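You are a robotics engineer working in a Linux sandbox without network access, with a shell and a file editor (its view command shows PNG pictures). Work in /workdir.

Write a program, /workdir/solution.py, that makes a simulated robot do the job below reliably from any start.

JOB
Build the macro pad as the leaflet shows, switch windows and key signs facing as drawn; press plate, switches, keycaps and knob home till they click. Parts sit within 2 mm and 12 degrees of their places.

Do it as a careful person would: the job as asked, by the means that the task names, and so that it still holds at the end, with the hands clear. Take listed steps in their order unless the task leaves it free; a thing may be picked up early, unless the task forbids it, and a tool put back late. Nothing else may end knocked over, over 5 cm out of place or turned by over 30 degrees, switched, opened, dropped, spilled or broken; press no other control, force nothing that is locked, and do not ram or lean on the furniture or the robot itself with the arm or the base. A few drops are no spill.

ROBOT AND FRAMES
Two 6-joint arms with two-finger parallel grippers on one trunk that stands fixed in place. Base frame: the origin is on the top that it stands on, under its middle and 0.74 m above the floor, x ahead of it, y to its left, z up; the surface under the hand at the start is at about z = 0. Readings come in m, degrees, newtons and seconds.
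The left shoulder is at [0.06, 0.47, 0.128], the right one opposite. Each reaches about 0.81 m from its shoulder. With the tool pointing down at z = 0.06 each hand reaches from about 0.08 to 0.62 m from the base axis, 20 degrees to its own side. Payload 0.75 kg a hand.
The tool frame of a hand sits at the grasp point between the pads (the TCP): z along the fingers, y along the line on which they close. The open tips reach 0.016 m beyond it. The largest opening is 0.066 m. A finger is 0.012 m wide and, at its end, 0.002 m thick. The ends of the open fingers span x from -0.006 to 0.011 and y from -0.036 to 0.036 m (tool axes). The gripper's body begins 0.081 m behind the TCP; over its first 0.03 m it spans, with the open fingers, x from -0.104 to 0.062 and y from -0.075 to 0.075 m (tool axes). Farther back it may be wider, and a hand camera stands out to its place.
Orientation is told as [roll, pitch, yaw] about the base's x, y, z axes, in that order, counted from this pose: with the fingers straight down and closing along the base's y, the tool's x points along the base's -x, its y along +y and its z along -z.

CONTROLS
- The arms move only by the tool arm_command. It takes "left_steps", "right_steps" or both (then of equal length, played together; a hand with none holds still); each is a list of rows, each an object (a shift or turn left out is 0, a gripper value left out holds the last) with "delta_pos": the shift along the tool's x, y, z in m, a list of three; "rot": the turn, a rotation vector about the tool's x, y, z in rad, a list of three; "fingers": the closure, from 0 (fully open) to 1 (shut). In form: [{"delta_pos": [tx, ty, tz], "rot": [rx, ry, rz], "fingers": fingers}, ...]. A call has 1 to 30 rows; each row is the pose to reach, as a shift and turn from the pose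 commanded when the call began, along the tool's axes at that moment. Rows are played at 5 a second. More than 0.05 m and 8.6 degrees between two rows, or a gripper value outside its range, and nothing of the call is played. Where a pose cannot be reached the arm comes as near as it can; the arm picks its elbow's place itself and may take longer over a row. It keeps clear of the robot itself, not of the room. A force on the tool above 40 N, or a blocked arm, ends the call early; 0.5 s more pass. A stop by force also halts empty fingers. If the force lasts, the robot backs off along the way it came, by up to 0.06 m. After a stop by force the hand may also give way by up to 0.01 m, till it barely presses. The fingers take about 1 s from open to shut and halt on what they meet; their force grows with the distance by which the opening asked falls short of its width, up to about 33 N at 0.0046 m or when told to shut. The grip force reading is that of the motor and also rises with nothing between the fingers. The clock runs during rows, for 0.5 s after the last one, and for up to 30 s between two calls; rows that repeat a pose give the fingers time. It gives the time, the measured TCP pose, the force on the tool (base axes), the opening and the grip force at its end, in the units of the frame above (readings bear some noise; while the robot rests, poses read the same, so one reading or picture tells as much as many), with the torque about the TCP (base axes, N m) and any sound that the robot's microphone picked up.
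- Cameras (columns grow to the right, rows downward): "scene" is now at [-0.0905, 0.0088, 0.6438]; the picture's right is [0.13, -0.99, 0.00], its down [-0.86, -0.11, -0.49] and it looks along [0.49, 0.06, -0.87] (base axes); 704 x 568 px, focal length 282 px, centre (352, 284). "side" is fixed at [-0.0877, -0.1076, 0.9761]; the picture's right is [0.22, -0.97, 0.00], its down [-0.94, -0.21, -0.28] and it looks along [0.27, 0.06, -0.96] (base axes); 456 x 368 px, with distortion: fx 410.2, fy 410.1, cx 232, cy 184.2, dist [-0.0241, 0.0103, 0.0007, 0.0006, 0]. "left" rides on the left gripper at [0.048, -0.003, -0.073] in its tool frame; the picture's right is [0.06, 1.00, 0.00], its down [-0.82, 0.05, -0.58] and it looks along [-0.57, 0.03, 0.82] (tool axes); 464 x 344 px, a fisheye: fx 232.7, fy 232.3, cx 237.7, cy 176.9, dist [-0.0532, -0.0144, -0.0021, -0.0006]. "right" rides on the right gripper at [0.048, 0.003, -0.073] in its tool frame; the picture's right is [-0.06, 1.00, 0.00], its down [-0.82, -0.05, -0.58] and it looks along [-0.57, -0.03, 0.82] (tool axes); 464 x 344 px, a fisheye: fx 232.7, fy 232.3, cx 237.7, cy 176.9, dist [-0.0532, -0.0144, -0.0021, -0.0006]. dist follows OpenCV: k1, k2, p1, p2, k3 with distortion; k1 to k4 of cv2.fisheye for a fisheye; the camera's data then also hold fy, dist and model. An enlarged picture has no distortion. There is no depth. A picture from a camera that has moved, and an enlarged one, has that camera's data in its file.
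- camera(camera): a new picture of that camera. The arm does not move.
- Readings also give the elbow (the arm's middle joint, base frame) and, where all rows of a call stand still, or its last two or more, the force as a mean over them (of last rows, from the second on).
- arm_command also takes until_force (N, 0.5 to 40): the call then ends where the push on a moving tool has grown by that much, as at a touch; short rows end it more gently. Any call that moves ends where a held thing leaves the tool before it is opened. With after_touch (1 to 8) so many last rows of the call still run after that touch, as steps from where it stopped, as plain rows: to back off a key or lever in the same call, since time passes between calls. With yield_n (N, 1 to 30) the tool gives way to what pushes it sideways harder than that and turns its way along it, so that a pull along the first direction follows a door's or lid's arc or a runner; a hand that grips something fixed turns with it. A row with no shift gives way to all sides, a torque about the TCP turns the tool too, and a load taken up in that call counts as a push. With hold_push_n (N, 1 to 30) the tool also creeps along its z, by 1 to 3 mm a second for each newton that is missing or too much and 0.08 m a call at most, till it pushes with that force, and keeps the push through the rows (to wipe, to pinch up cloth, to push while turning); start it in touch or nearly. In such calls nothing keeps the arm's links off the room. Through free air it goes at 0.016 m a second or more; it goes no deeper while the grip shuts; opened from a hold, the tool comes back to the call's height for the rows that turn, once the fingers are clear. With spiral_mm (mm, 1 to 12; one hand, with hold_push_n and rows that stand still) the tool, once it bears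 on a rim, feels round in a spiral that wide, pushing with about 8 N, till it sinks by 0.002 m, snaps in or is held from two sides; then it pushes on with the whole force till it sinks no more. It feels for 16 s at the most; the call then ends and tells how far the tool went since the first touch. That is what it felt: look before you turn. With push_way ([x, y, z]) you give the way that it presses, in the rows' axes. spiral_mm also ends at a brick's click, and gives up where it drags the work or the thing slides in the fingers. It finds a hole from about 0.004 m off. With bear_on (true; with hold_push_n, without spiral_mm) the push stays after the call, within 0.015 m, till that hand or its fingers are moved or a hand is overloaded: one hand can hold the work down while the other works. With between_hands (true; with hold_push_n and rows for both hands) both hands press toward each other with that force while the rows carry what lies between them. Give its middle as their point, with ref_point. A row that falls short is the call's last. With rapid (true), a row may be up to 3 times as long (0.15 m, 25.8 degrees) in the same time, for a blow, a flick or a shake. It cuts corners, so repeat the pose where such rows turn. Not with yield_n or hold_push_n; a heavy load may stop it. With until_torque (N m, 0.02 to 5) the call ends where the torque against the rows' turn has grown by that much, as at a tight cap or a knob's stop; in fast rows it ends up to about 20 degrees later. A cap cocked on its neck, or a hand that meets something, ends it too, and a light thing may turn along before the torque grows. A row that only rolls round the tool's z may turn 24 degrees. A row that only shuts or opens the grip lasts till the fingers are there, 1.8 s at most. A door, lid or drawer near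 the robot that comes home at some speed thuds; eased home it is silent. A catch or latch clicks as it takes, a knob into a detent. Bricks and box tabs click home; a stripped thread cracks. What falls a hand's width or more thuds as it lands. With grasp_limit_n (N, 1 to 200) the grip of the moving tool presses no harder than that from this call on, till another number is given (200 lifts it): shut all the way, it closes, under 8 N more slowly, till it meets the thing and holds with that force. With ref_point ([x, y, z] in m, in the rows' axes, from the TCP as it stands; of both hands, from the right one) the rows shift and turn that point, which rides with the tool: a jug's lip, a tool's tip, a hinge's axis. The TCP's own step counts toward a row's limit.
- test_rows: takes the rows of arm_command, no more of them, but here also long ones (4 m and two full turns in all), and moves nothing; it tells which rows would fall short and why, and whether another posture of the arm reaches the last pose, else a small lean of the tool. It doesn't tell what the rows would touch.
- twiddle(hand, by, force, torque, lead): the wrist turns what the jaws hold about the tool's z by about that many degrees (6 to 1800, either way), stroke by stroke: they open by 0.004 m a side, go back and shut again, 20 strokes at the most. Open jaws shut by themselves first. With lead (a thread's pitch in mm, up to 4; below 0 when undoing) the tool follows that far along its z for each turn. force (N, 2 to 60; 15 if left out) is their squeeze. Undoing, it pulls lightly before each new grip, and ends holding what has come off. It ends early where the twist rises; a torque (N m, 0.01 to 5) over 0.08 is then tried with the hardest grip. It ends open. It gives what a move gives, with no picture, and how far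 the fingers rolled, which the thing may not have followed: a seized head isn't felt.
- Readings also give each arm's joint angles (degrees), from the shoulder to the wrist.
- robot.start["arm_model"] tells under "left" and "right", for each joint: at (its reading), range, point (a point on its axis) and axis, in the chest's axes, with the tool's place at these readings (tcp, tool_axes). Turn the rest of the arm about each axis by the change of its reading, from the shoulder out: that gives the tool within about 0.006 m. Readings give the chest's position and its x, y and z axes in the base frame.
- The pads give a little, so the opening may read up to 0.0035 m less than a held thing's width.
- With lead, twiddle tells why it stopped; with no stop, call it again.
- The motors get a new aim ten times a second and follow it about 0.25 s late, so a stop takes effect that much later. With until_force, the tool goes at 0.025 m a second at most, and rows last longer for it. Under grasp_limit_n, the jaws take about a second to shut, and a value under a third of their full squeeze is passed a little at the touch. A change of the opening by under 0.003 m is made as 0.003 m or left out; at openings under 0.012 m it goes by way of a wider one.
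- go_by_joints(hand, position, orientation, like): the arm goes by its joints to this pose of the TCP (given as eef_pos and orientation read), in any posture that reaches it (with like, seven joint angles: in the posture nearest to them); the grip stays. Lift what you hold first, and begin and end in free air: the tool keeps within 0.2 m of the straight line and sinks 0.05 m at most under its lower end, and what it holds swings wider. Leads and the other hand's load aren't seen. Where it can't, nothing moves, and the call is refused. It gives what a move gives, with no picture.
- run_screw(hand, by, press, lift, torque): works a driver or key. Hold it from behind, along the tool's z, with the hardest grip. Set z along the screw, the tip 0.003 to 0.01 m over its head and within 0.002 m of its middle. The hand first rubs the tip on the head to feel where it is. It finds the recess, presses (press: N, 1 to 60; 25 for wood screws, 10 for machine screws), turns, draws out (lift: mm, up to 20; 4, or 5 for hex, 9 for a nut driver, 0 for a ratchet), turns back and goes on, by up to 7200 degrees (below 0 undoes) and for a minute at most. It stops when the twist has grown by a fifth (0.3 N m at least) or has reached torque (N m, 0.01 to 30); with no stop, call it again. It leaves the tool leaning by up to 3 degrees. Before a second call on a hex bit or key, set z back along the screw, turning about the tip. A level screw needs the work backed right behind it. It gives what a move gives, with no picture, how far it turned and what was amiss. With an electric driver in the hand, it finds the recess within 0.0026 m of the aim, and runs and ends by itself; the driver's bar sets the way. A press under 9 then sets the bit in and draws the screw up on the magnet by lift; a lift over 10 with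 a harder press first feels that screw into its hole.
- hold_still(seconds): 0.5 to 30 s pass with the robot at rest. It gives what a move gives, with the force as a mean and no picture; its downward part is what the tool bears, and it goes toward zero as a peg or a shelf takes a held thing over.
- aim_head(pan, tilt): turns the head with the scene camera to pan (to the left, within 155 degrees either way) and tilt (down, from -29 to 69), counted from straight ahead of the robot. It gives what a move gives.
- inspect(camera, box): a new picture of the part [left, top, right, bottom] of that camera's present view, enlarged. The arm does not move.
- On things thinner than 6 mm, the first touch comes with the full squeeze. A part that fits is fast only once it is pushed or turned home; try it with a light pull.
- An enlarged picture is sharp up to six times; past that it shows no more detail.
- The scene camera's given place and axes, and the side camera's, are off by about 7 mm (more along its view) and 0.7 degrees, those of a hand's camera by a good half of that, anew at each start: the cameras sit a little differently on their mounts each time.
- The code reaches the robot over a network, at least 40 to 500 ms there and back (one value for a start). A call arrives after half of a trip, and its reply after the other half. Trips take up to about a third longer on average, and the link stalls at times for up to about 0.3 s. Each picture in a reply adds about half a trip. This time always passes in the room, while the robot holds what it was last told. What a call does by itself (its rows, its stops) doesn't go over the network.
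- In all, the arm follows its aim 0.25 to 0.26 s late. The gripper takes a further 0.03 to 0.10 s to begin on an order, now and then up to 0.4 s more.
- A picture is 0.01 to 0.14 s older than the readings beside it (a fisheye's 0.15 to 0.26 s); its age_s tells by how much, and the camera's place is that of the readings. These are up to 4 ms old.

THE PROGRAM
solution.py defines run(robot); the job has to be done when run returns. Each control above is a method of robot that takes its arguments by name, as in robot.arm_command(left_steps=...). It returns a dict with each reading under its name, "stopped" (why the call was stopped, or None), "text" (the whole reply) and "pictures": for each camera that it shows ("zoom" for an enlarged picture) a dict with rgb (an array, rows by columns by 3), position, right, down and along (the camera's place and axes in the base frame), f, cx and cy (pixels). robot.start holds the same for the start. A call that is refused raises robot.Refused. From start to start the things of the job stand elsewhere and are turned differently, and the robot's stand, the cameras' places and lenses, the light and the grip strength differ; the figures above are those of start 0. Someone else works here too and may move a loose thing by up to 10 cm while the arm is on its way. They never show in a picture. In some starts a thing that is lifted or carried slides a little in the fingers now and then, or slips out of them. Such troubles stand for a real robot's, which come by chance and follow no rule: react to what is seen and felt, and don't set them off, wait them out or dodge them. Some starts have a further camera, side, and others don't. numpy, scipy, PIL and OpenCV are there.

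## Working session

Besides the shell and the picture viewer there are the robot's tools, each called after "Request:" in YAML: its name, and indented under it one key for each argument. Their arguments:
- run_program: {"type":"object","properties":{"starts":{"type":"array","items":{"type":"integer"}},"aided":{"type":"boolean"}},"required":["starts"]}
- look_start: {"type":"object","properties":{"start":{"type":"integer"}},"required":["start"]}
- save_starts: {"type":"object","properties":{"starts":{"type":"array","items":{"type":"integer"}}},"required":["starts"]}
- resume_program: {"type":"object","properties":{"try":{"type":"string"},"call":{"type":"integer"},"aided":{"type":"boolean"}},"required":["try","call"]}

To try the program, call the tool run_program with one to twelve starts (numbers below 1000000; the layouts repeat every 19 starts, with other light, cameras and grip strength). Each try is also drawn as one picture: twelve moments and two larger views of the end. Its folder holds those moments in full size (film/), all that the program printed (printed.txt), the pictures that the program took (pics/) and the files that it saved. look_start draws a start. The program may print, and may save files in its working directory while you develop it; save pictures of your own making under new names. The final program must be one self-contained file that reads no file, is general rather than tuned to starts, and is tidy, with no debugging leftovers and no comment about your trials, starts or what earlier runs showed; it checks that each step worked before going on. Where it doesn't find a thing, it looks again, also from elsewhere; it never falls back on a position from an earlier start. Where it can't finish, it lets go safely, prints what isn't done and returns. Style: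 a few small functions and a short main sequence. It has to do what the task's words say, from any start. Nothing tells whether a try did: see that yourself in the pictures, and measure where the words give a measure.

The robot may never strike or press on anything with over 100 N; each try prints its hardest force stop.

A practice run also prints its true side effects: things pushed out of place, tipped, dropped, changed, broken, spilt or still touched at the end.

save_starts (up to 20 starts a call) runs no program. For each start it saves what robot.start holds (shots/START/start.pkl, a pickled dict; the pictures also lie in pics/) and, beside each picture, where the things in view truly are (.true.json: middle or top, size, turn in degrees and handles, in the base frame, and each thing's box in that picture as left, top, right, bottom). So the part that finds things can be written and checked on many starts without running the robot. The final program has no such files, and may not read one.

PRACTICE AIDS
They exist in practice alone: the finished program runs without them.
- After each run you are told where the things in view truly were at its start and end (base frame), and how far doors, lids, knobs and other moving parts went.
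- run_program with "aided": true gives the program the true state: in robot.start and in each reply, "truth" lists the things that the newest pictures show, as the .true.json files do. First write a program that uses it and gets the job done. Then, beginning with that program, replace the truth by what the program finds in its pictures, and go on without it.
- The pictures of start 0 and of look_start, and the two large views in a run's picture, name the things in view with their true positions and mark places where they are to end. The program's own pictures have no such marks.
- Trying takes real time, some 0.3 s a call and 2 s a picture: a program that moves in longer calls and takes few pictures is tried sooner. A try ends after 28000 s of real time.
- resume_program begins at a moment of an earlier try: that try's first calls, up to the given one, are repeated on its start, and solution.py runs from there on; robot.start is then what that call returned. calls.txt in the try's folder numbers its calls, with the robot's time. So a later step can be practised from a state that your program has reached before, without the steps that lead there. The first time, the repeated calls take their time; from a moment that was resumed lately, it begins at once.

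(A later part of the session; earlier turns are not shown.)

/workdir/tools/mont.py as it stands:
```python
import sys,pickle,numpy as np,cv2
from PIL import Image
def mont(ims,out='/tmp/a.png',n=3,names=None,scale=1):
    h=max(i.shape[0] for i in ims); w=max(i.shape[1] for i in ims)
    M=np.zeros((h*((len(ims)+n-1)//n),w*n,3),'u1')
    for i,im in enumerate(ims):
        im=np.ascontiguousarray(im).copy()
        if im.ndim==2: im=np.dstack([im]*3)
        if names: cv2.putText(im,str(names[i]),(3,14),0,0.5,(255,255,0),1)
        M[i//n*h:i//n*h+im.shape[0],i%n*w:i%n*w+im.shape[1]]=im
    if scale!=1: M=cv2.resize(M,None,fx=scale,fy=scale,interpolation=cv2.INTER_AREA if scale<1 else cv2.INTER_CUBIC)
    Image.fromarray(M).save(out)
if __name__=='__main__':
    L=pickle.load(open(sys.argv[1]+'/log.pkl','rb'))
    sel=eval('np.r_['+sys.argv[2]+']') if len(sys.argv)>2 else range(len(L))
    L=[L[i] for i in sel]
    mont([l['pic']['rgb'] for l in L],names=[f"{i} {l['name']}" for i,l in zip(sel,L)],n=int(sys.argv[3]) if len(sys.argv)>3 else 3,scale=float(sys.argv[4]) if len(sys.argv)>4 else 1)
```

```bash
cd /workdir; cat src/d_parts.py src/e_find.py
```

```text
# ---------------------------------------------------------------- the kit
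# Pad frame: origin in the middle of the fitted plate's top face, x to the right, y to the back.

ORIGIN = np.eye(4)
KEYS = dict(zip(["white", "green", "teal", "purple", "red", "yellow", "orange", "pink"], 19.05 * np.array(
    [(-3.25, -.5), (-2.25, -.5), (-1.25, -.5), (-.25, -.5), (1.25, -.5), (2.25, -.5), (3.25, -.5), (2.25, .5)])))
SHAFT, PINS = np.array([9.525, 12]), [(-3.81, 2.54), (2.54, 5.08)]
RIM, MAT, TABLE = 1.5, -19.5, -29.5
ARROW = [[(4.7, 0), (.2, 4), (.2, -4)], [(.3, 1.55), (.3, -1.55), (-4.6, 1.55), (-4.6, -1.55)]]
SIGNS = {
    "white": ("black", 0, [[(0, 4.7), (-4.7, .2), (4.7, .2)], [(-2.9, .3), (2.9, .3), (-2.9, -4.2), (2.9, -4.2)]]),
    "green": ("light", 0, [[(4.3, 0), (-3.2, 4.3), (-3.2, -4.3)]]),
    "teal": ("light", 0, [[(1.8, 0), (-4.5, 4), (-4.5, -4)], [(2.1, 3.9), (2.1, -3.9), (4.2, 3.9), (4.2, -3.9)]]),
    "purple": ("light", 0, [[(-4.4, 1.8), (-4.4, -1.8), (0, 1.8), (0, -1.8)],
                            [(-1.4, 1.8), (-1.4, -1.8), (2.7, 4.7), (2.7, -4.7)]]),
    "red": ("light", 180, ARROW), "orange": ("black", 0, ARROW),
    "yellow": ("black", -90, ARROW), "pink": ("black", 90, ARROW)}


def case_solids():
    shell = np.array(box(169.4, 62.4, MAT, RIM, r=4.4))
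    solids = [("black", box(161, 62.2, MAT, MAT + 8.9)), ("brass", box(99.6, 24.4, MAT, MAT + 9.6)),
              ("brass", slab((-70.6, -34), (-32, -30), (MAT + 8, MAT + 15.3)))]
    for s in (-1, 1):
        solids += [("rim", np.maximum(shell, [78.3, -99, -99]) * [s, 1, 1]),
                   ("black", slab((78.25 * s, 79 * s), (-25.4, 25.4), (MAT, RIM - .05)))]
        for t in (-1, 1):
            solids += [("rim", slab((15 * s, 78.3 * s), (25.4 * t, 31.2 * t), (MAT, RIM))),
                       ("black", slab((15.05 * s, 78.3 * s), (25.35 * t, 26 * t), (MAT, RIM - .05)))]
    return solids


def mat_solids():
    solids = [("mat", slab((-290, 290), (-100, 131.5), (TABLE, MAT)))]
    for s in (-1, 1):
        solids += [("wood", slab((-78.7, 78.7), (32.3 * s, 38.3 * s), (MAT, MAT + 6))),
                   ("wood", slab((85.7 * s, 91.7 * s), (-24.4, 24.4), (MAT, MAT + 6))),
                   ("wood", slab(45 * s + np.array([-198, -192]), (-48.5, -17.5), (MAT, MAT + 6.5))),
                   ("rack", slab((117, 270.5), 22 * s + np.array([76.5, 87.5]), (MAT, MAT + 6)))]
    return solids


def leaflet_solids():
    return placed([("light", slab((-212, 212), (0, 302), (-4, 0))), ("black", slab((8, 195), (12, 78), (-1, .1))),
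                   ("brass", slab((17, 186), (20, 71), (-1, .2)))], turn(60 * X))


def board_solids():
    holes = [(colour, disc(size, -1, top, at=key + at, n=8)) for key in KEYS.values()
             for colour, size, top, places in (("black", 4, .03, [0]), ("brass", 4.3, .02, PINS), ("black", 2.5, .04, PINS))
             for at in places]
    return holes + faced("board", box(148, 42, -1.6, 0, r=1.3)) + faced("light", np.add(box(12, 12, 0, 3), [*SHAFT, 0])) + [
        ("steel", disc(6, 0, 19.4, at=SHAFT)), ("black", np.add(box(10.3, 10.3, 0, 1), [-47, 10, 0]))]


def plate_solids():
    h, (x, y) = 6.8, KEYS["pink"]
    bars = np.sort([-78, 78, *(key[0] + side for key in list(KEYS.values())[:7] for side in (-h, h))])
    pieces = [((-78, 78), ys) for ys in ((-25, -y - h), (h - y, y - h), (y + h, 25))]
    pieces += [(xs, (y - h, y + h)) for xs in ((-78, x - h), (x + h, 78))]
    pieces += [(xs, (-y - h, h - y)) for xs in bars.reshape(-1, 2)]
    return sum((faced("brass", slab(xs, ys, (-1.5, 0))) for xs, ys in pieces), [("black", disc(8.6, -1, .02, at=SHAFT))])


def switch_solids(colour):
    return [("black", box(15.6, 15.6, 0, .9, r=.6)), ("black", box(13.7, 13.7, 0, -3.3, r=.5) + box(12.13, 12.13, -5.07, r=.5)),
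            ("black", disc(3.75, -5, -7.2, n=8) + disc(2.2, -8.1, n=8)), ("window", slab((-3.15, 3.15), (-3.65, -7.15), (1.3, 6.2))),
            (colour + " top", box(14.6, 14.6, .9, r=.7) + box(14.15, 14.15, 3.6, r=.7) + box(10.9, 10.9, 6.07, r=.7)),
            *((colour + " stem", box(*size)) for size in ((7, 5.47, 6, 6.37), (4, 1.27, 6, 10.3), (1.27, 4, 6, 10.3))),
            *(("brass", np.add(box(1.3, .4, -5, -8), [*pin, 0])) for pin in PINS)]


def cap_solids(colour):
    ink, heading, shapes = SIGNS[colour]
    sign = [(ink, [(x, y, z) for x, y in shape for z in (10, 10.83)]) for shape in shapes]
    return placed(sign, turn(Z * heading)) + [
        (colour, box(18, 18, 0, r=1.1) + box(14.9, 14.9, 9.55, r=1.4) + box(13.75, 13.75, 10.8, r=1.4)),
        (colour + " shade", box(15.5, 15.5, -.02, 1)), (colour, disc(5.6, -.04, 1))]


def knob_solids():
    return [("mirror shade", disc(18.1, 0, 14.4, n=16) + disc(16.6, 15.1, n=16)), ("mirror", disc(16.6, 15, 15.12, n=24))]


SWITCHES = ["red switch", "blue switch"]
MODELS = {"board": Model(board_solids(), 1), "plate": Model(plate_solids(), 1), "knob": Model(knob_solids()),
          **{name: Model(switch_solids(name.split()[0])) for name in SWITCHES},
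          **{colour + " cap": Model(cap_solids(colour)) for colour in KEYS}}
FLAT = {"plate": ((1, 0, -1), 35, cv2.subtract), "board": ((1, 0, 0), 11, cv2.absdiff)}
SMALL = [name for name in MODELS if name not in FLAT]
BORE = Model([("black", disc(6.4, 0, .01))], .25)
JIG, LEAFLET = Model(case_solids() + mat_solids(), 2), Model(leaflet_solids(), 6)
GROUND = Model(mat_solids() + [("none", box(2000, 2000, TABLE - 99, TABLE))], 99)
STAND = Model([("black", disc(116, 0, 10)), ("black", box(84, 84, 0, 40) + disc(60, 500, at=(-130, 0)))]
              + [("black", disc(236, 0, 20, at=(60, y))) for y in (-470, 470)], 99)

# ---------------------------------------------------------------- recognising loose parts

SURE, SPAN = .4, 11
GRID = np.stack(np.meshgrid(*[1.5 * (np.arange(19 + SPAN) - 9 - SPAN // 2 - .5)] * 2, [0]), -1)[:, :, 0]
INNER = GRID[2:-2, 2:-2]


@dataclass(eq=False)
class Part:
    name: str
    pose: np.ndarray
    score: float
    model = property(lambda self: MODELS[self.name])
    thing = property(lambda self: (self.model, self.pose))
    middle = property(lambda self: carry(self.pose, self.model.middle))


def patterns(patches):
    """Band-passed brightness and colour of square patches, for every shift of a window, as unit vectors."""
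    patches = np.asarray(patches, "f4")
    bands = gaussian_filter(patches, (0, .6, .6, 0)) - gaussian_filter(patches, (0, 3, 3, 0))
    windows = np.lib.stride_tricks.sliding_window_view(bands, (20, 20), (1, 2))
    return unit(windows.reshape(*windows.shape[:3], -1))


def drawing(model, axes):
    """The pattern of the model as seen along the z of these axes."""
    points = carry(shift(model.middle) @ axes, INNER.reshape(-1, 3) - 30 * Z)
    points = np.vstack([points + axes[:3, :2] @ d for d in ((.2, .55), (-.55, .2), (-.2, -.55), (.55, -.2))])
    labels = model.cast(points, np.tile(axes[:3, 2], (len(points), 1)))[1]
    return patterns([TINT[labels].reshape(4, *INNER.shape).mean(0)])[0, 3, 3]


@lru_cache(None)
def gallery(name, n=200):
    z, around = np.linspace(-1, 1, 2 * n + 1)[1::2], np.arange(n) * np.pi * (3 - 5 ** .5)
    axes = [swing(Z, (r * np.cos(a), r * np.sin(a), h)) for h, r, a in zip(z, np.sqrt(1 - z * z), around)]
    return axes, np.array([drawing(MODELS[name], a) for a in axes])


def patches(view, frames):
    uv = np.vstack([view.pixels(carry(T, GRID)) for T in frames])
    return patterns(view.sample(uv, .75 * view.f / view.depth(frames[0][:3, 3])).reshape(-1, *GRID.shape))


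def rest_near(name, T):
    """The turn that takes the part into the nearest pose in which it rests on a level top."""
    tilts = (0, 31, 73, 90, 106, 123) if name in SWITCHES else (0, 102, 180)
    ups = np.array([(turn(Z * side) @ turn(X * tilt))[:3, 2] for tilt in tilts for side in range(0, 360, 90)])
    return swing(T[:3, :3] @ ups[np.argmax(ups @ T[2, :3])], Z)


def toppled(part):
    """The part as it comes to rest when it is let go."""
    rest = rest_near(part.name, part.pose) if part.name in SMALL else ORIGIN
    return Part(part.name, shift(part.middle) @ rest @ shift(-part.middle) @ part.pose, part.score)


def matched(view, name, guess, others=()):
    """The small part fitted from this guess, scored by its outline, its likeness and how well it rests."""
    model = MODELS[name]
    T, score = view.fit(model, guess, others, slack=(8, 15))
    sight = view.facing(carry(T, model.middle))
    score *= drawing(model, frame((inv(T) @ sight)[:3, :3])) @ patches(view, [sight])[0, SPAN // 2, SPAN // 2]
    return Part(name, T, score * np.interp(length(twist(rest_near(name, T))), (4, 12), (1, .85)))


def quarters(T):
    return [T @ turn(Z * a) for a in range(0, 360, 90)]


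def best(parts):
    return max(parts, key=lambda part: part.score, default=None)


def refit(view, part, reach, others):
    """The part fitted anew near where it is thought to be; a small one may turn out to face another way."""
    if part.name in FLAT:
        guesses = [part.pose @ turn(v) for v in product((0, -6, 6), (0, -6, 6), (0, -4, 4))]
        return Part(part.name, *view.seek(part.model, guesses, reach, others, 6, reaches=(5, 4, 3, 2, 1.2, .8, .5), slack=(10, 8)))
    ways = quarters(view.seek(part.model, [part.pose], reach, others, slack=(3, 2))[0])
    scores = [matched(view, part.name, T, others).score for T in ways] if part.name != "knob" else 0
    return Part(part.name, *view.fit(part.model, ways[np.argmax(np.multiply(scores, (1.1, 1, 1, 1)))], others, slack=(3, 2)))


def heights(points, things):
    """The height of the topmost thing under or over each point."""
    above, down = np.c_[points[:, :2], np.full(len(points), 99)], np.tile(-Z, (len(points), 1))
    return 99 - np.min([model.cast(carry(inv(T), above), down @ T[:3, :3])[0] for model, T in things], 0)


def drop(model, T, ground):
    """How far the model can sink till it rests on the ground."""
    corners = carry(T, model.corners)
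    return (corners[:, 2] - heights(corners, ground)).min()


def rested(view, model, T, ground):
    """The pose slid along the line of sight till the model lies on the ground."""
    sight = carry(T, model.middle) - view.pose[:3, 3]
    for _ in range(3):
        T = shift(-sight / sight[2] * drop(model, T, ground)) @ T
    return T


def knob_at(view, point, ground, others=()):
    """The knob, standing or lying near a point. It is a mirror, so only the run of its edges tells."""
    model = MODELS["knob"]
    centred = shift(-model.middle)
    guesses = [shift(point) @ rest @ centred for rest in (ORIGIN, *(turn(Z * a) @ turn(90 * X) for a in range(0, 180, 10)))]
    for reach in (12, 5):
        found = view.slide(model, [rested(view, model, T, ground) for T in guesses], reach, others)
        guesses = [T for T, _ in found[:2]]
    T, score = found[0]
    far, near = sorted((T, T @ inv(centred) @ turn(180 * X) @ centred), key=lambda T: T[:3, 2] @ (T - view.pose)[:3, 3])
    return Part("knob", near if view.slide(BORE, [near], 2, others)[0][1] > .45 else far, 1.1 * score)


def likenesses(view, point, names):
    """Guesses at the small part round a point, from a gallery of its looks."""
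    frames = [view.facing(point) @ turn(Z * roll) for roll in range(0, 360, 15)]
    seen = patches(view, frames).reshape(24 * SPAN ** 2, -1)
    for name in (name for name in names if name != "knob"):
        axes, drawn = gallery(name)
        match = (drawn @ seen.T).reshape(-1, SPAN ** 2)
        for k in np.argsort(-match.max(1))[:40]:
            v, u = 1.5 * (np.array(divmod(match[k].argmax(), SPAN)) - SPAN // 2)
            T, centred = frames[k % 24] @ shift(u, v, 0) @ inv(axes[k // 24]), shift(-MODELS[name].middle)
            rest = rest_near(name, T)
            yield Part(name, T @ centred, match[k].max() - .1)
            yield Part(name, shift(T[:3, 3]) @ rest @ frame(T[:3, :3]) @ centred, match[k].max() - length(twist(rest)) / 150)


def recognise(view, point, names, ground, others=(), expected=None):
    """The small part that best explains the picture round a point; an expected one is given the benefit of doubt."""
    distinct = []
    for guess in sorted(likenesses(view, point, names), key=lambda part: -part.score):
        if len(distinct) < 7 and not any(other.name == guess.name and (
                other.pose * guess.pose)[:3, :3].sum(0).min() > .96 for other in distinct):
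            distinct.append(guess)
    found = [matched(view, guess.name, guess.pose, others) for guess in distinct]
    if expected and expected.name != "knob":
        found.append(matched(view, expected.name, view.slide(expected.model, quarters(expected.pose), 10, others)[0][0], others))
        found[-1].score *= 1.15
    if "knob" in names and all(part.score < SURE for part in found):
        found.append(knob_at(view, point, ground, others))
    return best(found)


class Plan:
    """A picture laid out on a level plane, one cell to the mm."""

    def __init__(self, view, xs, ys, height=MAT):
        self.view, self.points = view, np.stack(np.meshgrid(np.arange(*xs), np.arange(*ys), [height]), -1)[:, :, 0]
        self.uv = view.pixels(self.points)
        self.colour = view.sample(self.uv, view.f / view.depth(self.points.mean((0, 1))))
        self.free = ((self.uv > 30) & (self.uv < view.size - 30)).all(2)

    def hide(self, things):
        """Leave out the cells that show these things."""
        label = self.view.trace(things, self.uv[::2, ::2].reshape(-1, 2))[1].reshape(self.uv[::2, ::2].shape[:2])
        hidden = cv2.erode(cv2.dilate((label > 2).astype("u1"), np.ones((9, 9))), np.ones((7, 7)))
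        self.free &= cv2.resize(hidden, self.free.shape[::-1]) == 0

    def flat_part(self, name, others=()):
        """The board or the plate, found by the pattern of its eight key holes."""
        weights, size, contrast = FLAT[name]
        shade = (100 + 150 * self.colour @ np.linalg.solve(OPPONENT, weights)).astype("u1")
        holes = contrast(cv2.medianBlur(shade, size), shade).clip(5, 30) - 5.
        holes = cv2.GaussianBlur(holes * self.free, (0, 0), 2.5)
        holes, (h, w), found = np.pad(np.sqrt(holes), 90), holes.shape, []
        for yaw, stretch in product(range(0, 360, 3), np.arange(.88, 1.13, .04)):
            cells = (np.add(list(KEYS.values()), [[(0, 2)], [(9.5, 2)]]) * [stretch, 1]) @ turn(-yaw * Z)[:2, :2]
            on, between = (sum(holes[v:v + h:2, u:u + w:2] for u, v in row) for row in (cells + 90.5).astype(int))
            k = np.unravel_index((on - between).argmax(), on.shape)
            found.append((on[k] - between[k], yaw, self.points[::2, ::2][k]))
        _, yaw, point = max(found, key=lambda triple: triple[0])
        guesses = [shift(point) @ turn(Z * (yaw + c)) @ turn((a, b, 0))
                   for a in (-10, 0, 10) for b in (-12, -6, 0, 6, 12) for c in range(-6, 7, 2)]
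        part = Part(name, *self.view.seek(MODELS[name], guesses, 6, others, 6, reaches=(3, 2, 1.5, 1, 1), slack=(8, 8)))
        return best([part, refit(self.view, part, 6, others)])

    def small_parts(self, names, ground, others=(), most=50, first=(), expected=None):
        """What lies at the points named first and at the spots that stand out from their surroundings."""
        levels = (128 + 120 * (self.colour - [1, 0, 0])).clip(0, 255).astype("u1")
        odd = np.minimum(length(cv2.absdiff(levels, cv2.medianBlur(levels, 45))) / 12, 1)
        lines = np.maximum(*(cv2.morphologyEx(odd, cv2.MORPH_OPEN, np.ones(k)) for k in ((1, 61), (61, 1))))
        odd, found = cv2.morphologyEx(odd - lines, cv2.MORPH_OPEN, np.ones((3, 3))).astype("f4"), []
        while len(found) < most:
            spots = cv2.GaussianBlur(odd * self.free, (0, 0), 5)
            if spots.max() < .2 and len(found) >= len(first):
                break
            point = first[len(found)] if len(found) < len(first) else self.points.reshape(-1, 3)[spots.argmax()]
            found.append(part := recognise(self.view, point, names, ground, others, None if found else expected))
            self.free &= length(self.points - point) > 8
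            if part.score > SURE:
                self.hide([part.thing])
        found.sort(key=lambda part: -part.score)
        return [part for i, part in enumerate(found) if all(length(part.middle - other.middle) > 11 for other in found[:i])]
```

```bash
cd /workdir; python3 tools/sum.py 31 10 nostats; cat tools/tail.py; cat tools/mk.sh
```

```text
19 ['Not done: the plate could not be fitted. Still to be fitted: plate, red switch, blue switch, white cap, green cap, teal cap, purple cap, red cap, yellow cap, orange cap, pink cap, knob', 'Ended 1 calls 1435 cpu 1606'] {'survey': 5, 'scan': 217, 'set': 1, 'spiral': 2}
      0:the hand does not get there@65
      1:STOP@151 the held thing left the tool; the commanded pose i
      1:stopped (left hand): the held thing left the tool; the comma@149
      1:it cannot be gripped where it lies@307
      1:it cannot be gripped where it lies@320
      1:it cannot be gripped where it lies@463
      1:it cannot be gripped where it lies@475
      1:the fingers do not close on it@499
      1:STOP@1028 the arm was blocked (upper arm on something outsid
      1:stopped (right hand): the arm was blocked (upper arm on some@1025
      ... 12
20 ['Not done: the board could not be fitted. Still to be fitted: board, plate, red switch, blue switch, white cap, green cap, teal cap, purple cap, red cap, yellow cap, orange cap, pink cap, knob', 'Ended 0 calls 2990 cpu 2457'] {'survey': 7, 'scan': 507, 'set': 1, 'spiral': 1}
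      0:the hand does not get there@62
      0:it is not in its seat@125
      0:STOP@642 the arm was blocked; the commanded pose is now the
      0:stopped (right hand): the arm was blocked; the commanded pos@639
      0:it is not where it was seen@1071
      0:it is not where it was seen@1516
      0:it is not where it was seen@1960
      0:STOP@2486 the arm was blocked; the commanded pose is now the
      0:stopped (right hand): the arm was blocked; the commanded pos@2483
      0:STOP@2987 the arm was blocked; the commanded pose is now the
      ... 11
21 ['Not done: the plate could not be fitted. Still to be fitted: plate, red switch, blue switch, white cap, green cap, teal cap, purple cap, red cap, yellow cap, orange cap, pink cap, knob', 'Ended 1 calls 3592 cpu 4187'] {'survey': 8, 'scan': 619, 'set': 1}
      1:STOP@100 the held thing left the tool; the commanded pose i
      1:stopped (left hand): the held thing left the tool; the comma@97
      1:STOP@609 the arm was blocked (upper arm on something outsid
      1:stopped (right hand): the arm was blocked (upper arm on some@606
      1:STOP@1098 the arm was blocked (upper arm on something outsid
      1:stopped (right hand): the arm was blocked (upper arm on some@1095
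      1:STOP@1597 the arm was blocked (upper arm on something outsid
      1:stopped (right hand): the arm was blocked (upper arm on some@1594
      1:STOP@2099 the arm was blocked (upper arm on something outsid
      1:stopped (right hand): the arm was blocked (upper arm on some@2096
      ... 16
22 ['Not done: the plate could not be fitted. Still to be fitted: plate, red switch, blue switch, white cap, green cap, teal cap, purple cap, red cap, yellow cap, orange cap, pink cap, knob', 'Ended 1 calls 3710 cpu 3909'] {'survey': 8, 'scan': 588, 'spiral': 1, 'set': 1}
      1:STOP@130 the held thing left the tool; the commanded pose i
      1:stopped (left hand): the held thing left the tool; the comma@127
      1:it cannot be gripped where it lies@575
      1:STOP@1085 the arm was blocked (upper arm on something outsid
      1:stopped (right hand): the arm was blocked (upper arm on some@1082
      1:STOP@1617 the arm was blocked; the commanded pose is now the
      1:stopped (right hand): the arm was blocked; the commanded pos@1614
      1:REFUSED@2156 REFUSED 2156 go_by_joints it found no way there
      1:REFUSED@2157 REFUSED 2157 go_by_joints it found no way there
      1:REFUSED@2171 REFUSED 2171 go_by_joints it found no way there
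      ... 18
23 ['Not done: the white cap could not be fitted. Still to be fitted: white cap, green cap, teal cap, purple cap, red cap, yellow cap, orange cap, pink cap, knob', 'Ended 10 calls 1526 cpu 1259'] {'survey': 11, 'scan': 135, 'spiral': 6, 'set': 9, 'blocked': 2}
      0:it is not in its seat@86
      3:it does not go in@247
      5:it is not where it was seen@436
      5:it is not where it was seen@450
      5:it is not where it was seen@529
      6:something is in the fingers' way@652
      6:something is in the fingers' way@681
      10:STOP@1086 the arm was blocked; the commanded pose is now the
      10:stopped (right hand): the arm was blocked; the commanded pos@1081
      10:STOP@1148 the arm was blocked; the commanded pose is now the
      ... 23
24 ['Not done: the board could not be fitted. Still to be fitted: board, plate, red switch, blue switch, white cap, green cap, teal cap, purple cap, red cap, yellow cap, orange cap, pink cap, knob', 'Ended 0 calls 179 cpu 144'] {'survey': 1, 'scan': 10, 'set': 1}
      0:the hand does not get there@62
      0:the fingers do not close on it@93
      0:the fingers do not close on it@111
      0:it is not where it was seen@122
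      0:it is not where it was seen@134
      0:the fingers do not close on it@149
      0:the fingers do not close on it@165
      0:it is not where it was seen@176
25 ['Not done for sure: the plate is in its seat, but no click was heard', 'Not done for sure: the red switch is in its seat, but no click was heard', 'Not done for sure: the red switch is in its seat, but no click was heard', 'Not done for sure: the red switch is in its seat, but no click was heard', 'Not done: the red switch could not be fitted. Still to be fitted: red switch, blue switch, white cap, green cap, teal cap, purple cap, red cap, yellow cap, orange cap, pink cap, knob', 'Ended 5 calls 1534 cpu 765'] {'survey': 3, 'scan': 74, 'spiral': 24, 'set': 10, 'blocked': 1}
      1:STOP@96 the held thing left the tool; the commanded pose i
      1:stopped (left hand): the held thing left the tool; the comma@93
      1:STOP@103 the force on the tool passed its limit at 44 N (th
      1:STOP@403 the force on the tool passed its limit at 42 N (th
      1:it has not clicked@403
      1:STOP@420 the force on the tool passed its limit at 43 N (th
      1:it has not clicked@420
      1:STOP@435 the force on the tool passed its limit at 42 N (th
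      2:it does not go in@504
      2:STOP@561 the force on the tool passed its limit at 43 N (th
      ... 46
28 ['Not done: the plate could not be fitted. Still to be fitted: plate, red switch, blue switch, white cap, green cap, teal cap, purple cap, red cap, yellow cap, orange cap, pink cap, knob', 'Ended 1 calls 1206 cpu 1505'] {'survey': 6, 'scan': 188, 'set': 2}
      1:STOP@118 the held thing left the tool; the commanded pose i
      1:stopped (left hand): the held thing left the tool; the comma@115
      1:STOP@124 the force on the tool passed its limit at 42 N (th
      1:stopped (left hand): the force on the tool passed its limit @120
      1:STOP@129 the force on the tool passed its limit at 47 N (th
      1:it cannot be gripped where it lies@327
      1:STOP@799 the arm was blocked (upper arm on something outsid
      1:stopped (right hand): the arm was blocked (upper arm on some@796
      1:it cannot be gripped where it lies@819
      1:it cannot be gripped where it lies@1120
      ... 12
29 ['Not done: the plate could not be fitted. Still to be fitted: plate, red switch, blue switch, white cap, green cap, teal cap, purple cap, red cap, yellow cap, orange cap, pink cap, knob', 'Ended 1 calls 1257 cpu 1447'] {'survey': 5, 'scan': 190, 'spiral': 1, 'set': 1}
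      1:STOP@126 the held thing left the tool; the commanded pose i
      1:stopped (left hand): the held thing left the tool; the comma@123
      1:STOP@133 the held thing left the tool; the commanded pose i
      1:STOP@639 the arm was blocked (upper arm on something outsid
      1:stopped (right hand): the arm was blocked (upper arm on some@636
      1:STOP@1158 the arm was blocked; the commanded pose is now the
      1:stopped (right hand): the arm was blocked; the commanded pos@1155
      1:it cannot be gripped where it lies@1179
      1:it cannot be gripped where it lies@1211
      1:it cannot be gripped where it lies@1227
      ... 12
31 ['Not done: the plate could not be fitted. Still to be fitted: plate, red switch, blue switch, white cap, green cap, teal cap, purple cap, red cap, yellow cap, orange cap, pink cap, knob', 'Ended 1 calls 156 cpu 99'] {'survey': 1, 'scan': 2, 'spiral': 2, 'set': 7}
      1:STOP@119 the held thing left the tool; the commanded pose i
      1:stopped (left hand): the held thing left the tool; the comma@116
      1:STOP@125 the force on the tool passed its limit at 54 N (th
      1:stopped (left hand): the force on the tool passed its limit @121
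      1:STOP@129 the force on the tool passed its limit at 54 N (th
      1:stopped (left hand): the force on the tool passed its limit @127
      1:STOP@133 the force on the tool passed its limit at 47 N (th
      1:stopped (left hand): the force on the tool passed its limit @131
      1:STOP@137 the force on the tool passed its limit at 53 N (th
      1:stopped (left hand): the force on the tool passed its limit @135
      ... 16
32 ['Done 19 calls 1695 cpu 666'] {'survey': 5, 'scan': 44, 'set': 9, 'spiral': 17}
      0:the hand does not get there@65
      1:STOP@145 the held thing left the tool; the commanded pose i
      1:stopped (left hand): the held thing left the tool; the comma@144
      1:STOP@186 the held thing left the tool; the commanded pose i
      1:stopped (left hand): the held thing left the tool; the comma@183
      4:it is not in its seat@331
      6:the hand does not get there@465
      6:it does not go in@563
      9:STOP@796 the held thing left the tool; the commanded pose i
      9:stopped (left hand): the held thing left the tool; the comma@795
      ... 43
33 ['Not done: the plate could not be fitted. Still to be fitted: plate, red switch, blue switch, white cap, green cap, teal cap, purple cap, red cap, yellow cap, orange cap, pink cap, knob', 'Ended 1 calls 3341 cpu 4023'] {'survey': 8, 'scan': 609}
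      1:STOP@97 the held thing left the tool; the commanded pose i
      1:stopped (left hand): the held thing left the tool; the comma@95
      1:STOP@586 the arm was blocked (upper arm on something outsid
      1:stopped (right hand): the arm was blocked (upper arm on some@583
      1:STOP@1073 the arm was blocked; the commanded pose is now the
      1:stopped (right hand): the arm was blocked; the commanded pos@1070
      1:STOP@1552 the arm was blocked; the commanded pose is now the
      1:stopped (right hand): the arm was blocked; the commanded pos@1549
      1:STOP@2027 the arm was blocked; the commanded pose is now the
      1:stopped (right hand): the arm was blocked; the commanded pos@2024
      ... 16

# ================= development tail
import pickle, time, os, glob
np.set_printoptions(precision=2,suppress=True,linewidth=170)
import builtins
def print(*a,**k):
    with open('log.txt','a') as f: builtins.print(*a,file=f)
    if a and isinstance(a[0],str) and a[0].startswith(('Not done','Done','Ended')): builtins.print(*a)
NOTES={}; CALLS=[0]
class Counted:
    def __init__(s,robot): s.r=robot; s.start=robot.start; s.Refused=robot.Refused
    def __getattr__(s,k):
        f=getattr(s.r,k)
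        def g(**kw):
            CALLS[0]+=1
            try: r=f(**kw)
            except s.Refused as e: print("   REFUSED",CALLS[0],k,str(e)[:60],np.array(kw.get("position",0)),np.array(kw.get("orientation",0))); CALLS[0]-=1; raise
            st=r.get('stopped') or ''
            if st and 'as much as was asked' not in st: print('   STOP',CALLS[0],k,st[:150])
            for l in r.get('text','').split('\n'):
                if 'heard' in l: print('   HEARD',CALLS[0],l[:100])
            return r
        return g
def draw(view,things,s=1):
    im=cv2.resize((255*np.clip(view.soft@np.linalg.inv(OPPONENT),0,1)**1.6).astype('u1'),None,fx=s,fy=s,interpolation=cv2.INTER_CUBIC)
    for (m,t,oth),col in zip(things,[(0,255,0),(255,0,255),(0,255,255),(255,255,0)]*19):
        Q,n,c=view.outline(m,t,oth); uv=view.pixels(carry(t,Q))
        for u in uv:
            u=np.round((u+.5)*s-.5).astype(int); im[max(u[1],0):u[1]+1,max(u[0],0):u[0]+2]=col
    return im
def show(view,label,*things):
    im=draw(view,[(t[0],t[1],t[2] if len(t)>2 else ()) for t in things]); cv2.putText(im,f'{CALLS[0]} {label}',(3,14),0,.5,(255,255,0),1)
    n=CALLS[0]; k=len(glob.glob(f'v{n:04d}*.jpg'))
    cv2.imwrite(f'v{n:04d}_{k}.jpg',im[...,::-1],[1,90])
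def note(A,reply,camera):
    NOTES[CALLS[0]]=dict(hand=A.hand,pose=camera,tip=A.tip,opening=A.opening,held=A.held and (A.held.name,A.held.pose),truth=reply.get('truth'))
    pickle.dump(NOTES,open('notes.pkl','wb'))
def said(A,label=''):
    t=A.reply['text']; print('   ',CALLS[0],label,'tip',A.tip[:3,3],'F',A.force,'w %.1f'%A.opening,'t %.0f'%A.reply['time_s'],(A.reply['stopped'] or '').replace('the force on the tool changed by as much as was asked','F')[:50],*[l[:200] for l in t.split('\n') if not l.startswith(('left_','right_','time_s','chest','head','stopped','stops')) and 'joints allow' not in l and 'heard' not in l])
def truth(B,what):
    r=B.robot.camera(camera='scene'); print('    truth',[(t['name'],t['centre'],t['yaw'],t['tilt'],t['foot_top_z']) for t in r.get('truth',[]) if what in t['name']])
def where(A,seat): print('    part off',twist(inv(seat)@A.tip@A.held.pose))
def checkpoint(B):
    d={k:v for k,v in B.__dict__.items() if k not in('robot','arms','loose','fixed','pad','built')}
    d['_arms']=[{k:v for k,v in A.__dict__.items() if k not in('robot','held')}|{'held':A.held and A.held.__dict__} for A in B.arms]
    for a in d['_arms']: a['reply']={k:v for k,v in a['reply'].items() if k!='pictures'}; a['lens']=dict(a['lens'],rgb=np.zeros((344,464,0)))
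    d['built']=[(p.name,p.pose) for p in B.built]; d['_loose']=[p.__dict__ for p in B.loose]; d['_fixed']=[t[1] for t in B.fixed]; d['_n']=CALLS[0]
    pickle.dump(d,open(f'state{CALLS[0]:04d}.pkl','wb')); print('== checkpoint',CALLS[0],'built',len(B.built),'cpu %.0f'%time.process_time())
def restore(robot,run,n):
    d=pickle.load(open(glob.glob(f'/workdir/runs/{run}*/state{n:04d}.pkl')[0],'rb')); B=Bench.__new__(Bench); B.lost=[]; B.tried=[]; B.robot=robot; CALLS[0]=d.pop('_n'); B.arms=[]
    for a in d.pop('_arms'):
        A=Arm.__new__(Arm); A.__dict__.update(a); A.robot=robot; A.held=A.held and Part(**A.held); B.arms.append(A)
    B.loose=[Part(**p) for p in d.pop('_loose')]; B.fixed=list(zip((GROUND,LEAFLET,STAND),d.pop('_fixed')))
    built=d.pop('built'); B.clicks=[]; B.__dict__.update(d); lost,tried=B.lost,B.tried
    for A in B.arms: A.clicks=B.clicks
    B.built=[]; B.pad=Model(case_solids(),1.2)
    for name,seat in built: B.add(name,seat)
    B.lost,B.tried=lost,tried
    return B

def finale(B):
    print('Done' if len(B.built)==19 else 'Ended',len(B.built),'calls',CALLS[0],'cpu %.0f'%time.process_time())
    u,v=View(B.robot.camera(camera='scene')['pictures']['scene'],B.head).pixels(0*Z)
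    cv2.imwrite('end.png',B.robot.inspect(camera='scene',box=[u-55,v-44,u+55,v+44])['pictures']['zoom']['rgb'][180:380,:,::-1])
_run=run
def main(robot,run=None,n=None,last=19,first=()):
    global Bench
    del STEPS[last:]
    if run:
        B=restore(Counted(robot),run,n); k=len(B.built); STEPS[k:]=[STEPS[i] for i in first]+[s for i,s in enumerate(STEPS) if i>=k and i not in first]
        try:
            for name,seat in STEPS[k:]: checkpoint(B); install(B,name,seat)
        except Trouble as e: print('Not done',e)
        withdraw(B)
    else:
        kept=[]; init=Bench.__init__
        Bench.__init__=lambda s,r:(init(s,r),kept.append(s))[0]
        _run(Counted(robot)); B=kept[0]
    checkpoint(B); finale(B)
#!/bin/bash
# mk.sh ["args of main"] : development build
cd /workdir; cat src/*.py tools/tail.py > solution.py; echo "def run(robot): main(robot${1:+,$1})" >> solution.py; python3 -m pyflakes solution.py 2>/dev/null | grep -v "redefin\|unused"; python3 -c "import solution"
```

```bash
cd /workdir; sed -n 1,110p runs/031_start31/log.txt | cut -c1-200; ls runs/031_start31 | head -50
```

```text
jig [275.99  -1.47  23.17   2.68  -1.61 -89.66] 0.39383831377506157
jig [284.47  -1.71  20.92  -0.61   0.68 -90.43] 0.7873622162128233
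survey plate 0.82 [-195.   60.]; board 0.80 [-242.  -88.]; teal cap 0.83 [ 325. -148.]; green cap 0.82 [ 29. -75.]; orange cap 0.80 [ 140. -183.]; yellow cap 0.79 [196. -97.]; red switch 0.78 [287. 16
    fingers [3.97 6.52 1.16] 0.73
    jig [-1.18  7.58 -4.17  0.39 -0.78 -1.41] 0.79
    jig [-1.21  0.5  -1.14  0.67  0.35  0.07] 0.77
    jig [ 0.61 -0.36  0.21 -0.53 -0.23 -0.36] 0.77
    jig [ 0.62  0.86  0.73  0.57 -0.56 -0.05] 0.79
    jig [-1.76  0.27  0.91  0.03  0.77  0.13] 0.77
    jig [-0.2  -2.38 -0.16 -0.96  0.33  0.03] 0.76
    fingers [ 3.26 -3.52 -4.13] 0.76
    jig [-7.96  3.46 -4.01 -3.45  1.3   2.89] 0.81
    jig [ 2.02  1.18  1.54  0.28 -0.83  0.09] 0.80
    jig [-1.03 -0.63 -0.35 -0.3  -0.27 -0.22] 0.83
    jig [ 0.16  0.12  0.59 -0.62  0.03  0.29] 0.80
    jig [ 0.64 -0.42 -0.05 -0.18 -0.56 -0.19] 0.76
    jig [-0.47  1.53 -0.05 -0.27  0.12  0.16] 0.82
== checkpoint 48 built 0 cpu 66
=== step 0 board attempt 0 call 48
    51 left scan [-242.  -88.  -10.] board 0.77 [-243.  -92.   -8.] t1;
    51 grip 8 left lean 1 in part 0
    55 again [-0.99  0.63 -0.42  0.96  0.22  0.07] 0.74 t0
    55 grip 0 left lean 0 in part 0
      settled 1 [ 0.08 -0.77  0.16  0.09  0.04 -0.16]
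    miss [-1.18  0.26 -0.01] [ 0.  -0.5  1.6]
    62 held [ 0.16  0.7   0.9  -1.85  0.31 -0.27] 0.67 w 5.6
    68 held [ 0.01 -0.14  0.03  0.48 -0.13  0.11] 0.84 w 5.6
    70 pad [-0.45 -0.37  0.26  0.14] 0.83
      settled 3 [ 0.2   0.17 -0.39  0.01  0.12 -0.  ]
    77 reach tip [10.42 10.33  8.91] F [-1.8  2.9 -0.5] w 5.6 t 141 stopped in row 6 (left hand): F; the commanded pos
    part off [ 1.25 -0.55  5.94  0.07 -0.7   0.2 ]
    78 spiral tip [10.02 10.78  6.59] F [-10.7   8.1  13.2] w 5.6 t 158  the left tool went since the first touch: [0.0004, 0.0004, -0.0003]
    part off [ 0.54  0.15  3.65 -0.53 -1.19 -1.79]
    80 held [ 0.32  2.03 -0.62  5.57 -0.14  1.46] 0.82 w 5.6
    82 pad [1.36 0.1  0.45 0.25] 0.81
      settled 2 [ 0.14  0.03  0.49 -0.24 -0.15 -0.27]
    87 reach tip [ 8.35 10.66  6.56] F [ 0.7 -1.3 -0.9] w 5.6 t 168 stopped in row 4 (left hand): F; the commanded pos
    part off [-0.89  1.31  3.99  0.23  0.11  0.05]
    88 spiral tip [7.71 9.53 2.17] F [-4.3  7.6 12.5] w 5.6 t 186  the left tool went since the first touch: [-0.0001, 0.0002, -0.0003]
    part off [-1.5   0.3  -0.58  0.59 -0.67 -0.38]
    89 push tip [7.93 9.66 2.09] F [-0.5  1.6 16.1] w 5.6 t 189 
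    part off [-1.25  0.42 -0.69  0.69 -0.77 -0.28]
    93 pad [-0.67 -0.34  0.42 -0.1 ] 0.72
    93 seated [-0.65 -0.52 -0.31 -0.32 -0.4   0.15] off 1.4 0.70 clicks 0
== checkpoint 93 built 1 cpu 78
=== step 1 plate attempt 0 call 93
    98 left scan [-195.   60.  -11.] plate 0.70 [-196.   59.  -10.] t2;
    98 grip 8 left lean 2 in part 0
    102 again [ 0.4   0.53 -2.1  -1.05 -1.74 -0.4 ] 0.81 t0
    102 grip 0 left lean 0 in part 0
      settled 1 [ 0.11  0.3  -0.16  0.05  0.22  0.25]
    miss [-0.81 -0.06 -0.14] [ 0.4 -1.6  1.6]
    109 held [ 0.18  0.32  0.16 -0.85  0.03  0.16] 0.85 w 49.2
    114 held [ 0.09  0.1   0.11  0.41  0.14 -0.08] 0.86 w 49.2
    116 pad [-0.72  0.21 -0.84 -0.01] 0.73
   STOP 119 go_by_joints stopped (left hand): the held thing left the tool; the commanded pose is now the measured one
plate: stopped (left hand): the held thing left the tool; the commanded pose is now the measured one
=== step 1 plate attempt 1 call 119
    121 set down [-195.92   59.5   -10.35   -0.37    0.64   -0.49] tilt 1
   STOP 125 go_by_joints stopped (left hand): the force on the tool passed its limit at 54 N (the readings are from after the stop); the commanded pose is now the measured one
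plate: stopped (left hand): the force on the tool passed its limit at 54 N (the readings are from after the stop); the commanded pose is now the measured one
=== step 1 plate attempt 2 call 125
    127 set down [-195.92   59.5   -10.35   -0.37    0.64   -0.49] tilt 1
   STOP 129 go_by_joints stopped (left hand): the force on the tool passed its limit at 54 N (the readings are from after the stop); the commanded pose is now the measured one
plate: stopped (left hand): the force on the tool passed its limit at 54 N (the readings are from after the stop); the commanded pose is now the measured one
=== step 1 plate attempt 3 call 129
    131 set down [-195.92   59.5   -10.35   -0.37    0.64   -0.49] tilt 1
   STOP 133 go_by_joints stopped (left hand): the force on the tool passed its limit at 47 N (the readings are from after the stop); the commanded pose is now the measured one
plate: stopped (left hand): the force on the tool passed its limit at 47 N (the readings are from after the stop); the commanded pose is now the measured one
=== step 1 plate attempt 4 call 133
    135 set down [-195.92   59.5   -10.35   -0.37    0.64   -0.49] tilt 1
   STOP 137 go_by_joints stopped (left hand): the force on the tool passed its limit at 53 N (the readings are from after the stop); the commanded pose is now the measured one
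plate: stopped (left hand): the force on the tool passed its limit at 53 N (the readings are from after the stop); the commanded pose is now the measured one
=== step 1 plate attempt 5 call 137
    139 set down [-195.92   59.5   -10.35   -0.37    0.64   -0.49] tilt 1
   STOP 141 go_by_joints stopped (left hand): the force on the tool passed its limit at 57 N (the readings are from after the stop); the commanded pose is now the measured one
plate: stopped (left hand): the force on the tool passed its limit at 57 N (the readings are from after the stop); the commanded pose is now the measured one
=== step 1 plate attempt 6 call 141
    143 set down [-195.92   59.5   -10.35   -0.37    0.64   -0.49] tilt 1
   STOP 145 go_by_joints stopped (left hand): the force on the tool passed its limit at 59 N (the readings are from after the stop); the commanded pose is now the measured one
plate: stopped (left hand): the force on the tool passed its limit at 59 N (the readings are from after the stop); the commanded pose is now the measured one
=== step 1 plate attempt 7 call 145
    147 set down [-195.92   59.5   -10.35   -0.37    0.64   -0.49] tilt 1
   STOP 149 go_by_joints stopped (left hand): the force on the tool passed its limit at 51 N (the readings are from after the stop); the commanded pose is now the measured one
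plate: stopped (left hand): the force on the tool passed its limit at 51 N (the readings are from after the stop); the commanded pose is now the measured one
Not done: the plate could not be fitted. Still to be fitted: plate, red switch, blue switch, white cap, green cap, teal cap, purple cap, red cap, yellow cap, orange cap, pink cap, knob
== checkpoint 156 built 1 cpu 99
Ended 1 calls 156 cpu 99
calls.txt
end.png
film
film.png
log.txt
notes.pkl
pics
printed.txt
solution.py
state0048.pkl
state0093.pkl
state0156.pkl
v0022_0.jpg
v0024_0.jpg
v0026_0.jpg
v0028_0.jpg
v0030_0.jpg
v0032_0.jpg
v0038_0.jpg
v0040_0.jpg
v0042_0.jpg
v0044_0.jpg
v0046_0.jpg
v0048_0.jpg
v0051_0.jpg
v0055_0.jpg
v0062_0.jpg
v0068_0.jpg
v0070_0.jpg
v0080_0.jpg
v0082_0.jpg
v0093_0.jpg
v0093_1.jpg
v0098_0.jpg
v0102_0.jpg
v0109_0.jpg
v0114_0.jpg
v0116_0.jpg
```

```bash
cd /workdir; sed -n 108,128p runs/031_start31/calls.txt | cut -c1-260; cat /tmp/v2.py; python3 /tmp/v2.py 4 1 31:31:109:114:116:93
```

```text
108 221.7 s go_by_joints
109 221.9 s inspect
110 226.3 s go_by_joints
111 227.9 s go_by_joints
112 228.8 s go_by_joints
113 229.7 s go_by_joints
114 229.9 s inspect
115 235.2 s go_by_joints
116 235.3 s inspect
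117 236.9 s go_by_joints
118 237.8 s go_by_joints
119 238.6 s go_by_joints
120 239.6 s go_by_joints
121 240.6 s arm_command
122 241.5 s go_by_joints
123 243.2 s go_by_joints
124 244.2 s go_by_joints
125 245.3 s go_by_joints
126 246.2 s go_by_joints
127 247.3 s arm_command
128 248.2 s go_by_joints
import sys,glob,cv2
sys.path.insert(0,'/workdir/tools')
from mont import mont
ims=[];names=[]
for a in sys.argv[3:]:
    r,s,*ns=a.split(':')
    for n in ns:
        for f in sorted(glob.glob('/workdir/runs/%03d_start%s/v%04d*.jpg'%(int(r),s,int(n)))): ims.append(cv2.resize(cv2.imread(f)[...,::-1],(464,464))); names.append(' '*30+s)
mont(ims,n=int(sys.argv[1]),scale=float(sys.argv[2]),names=names)
```

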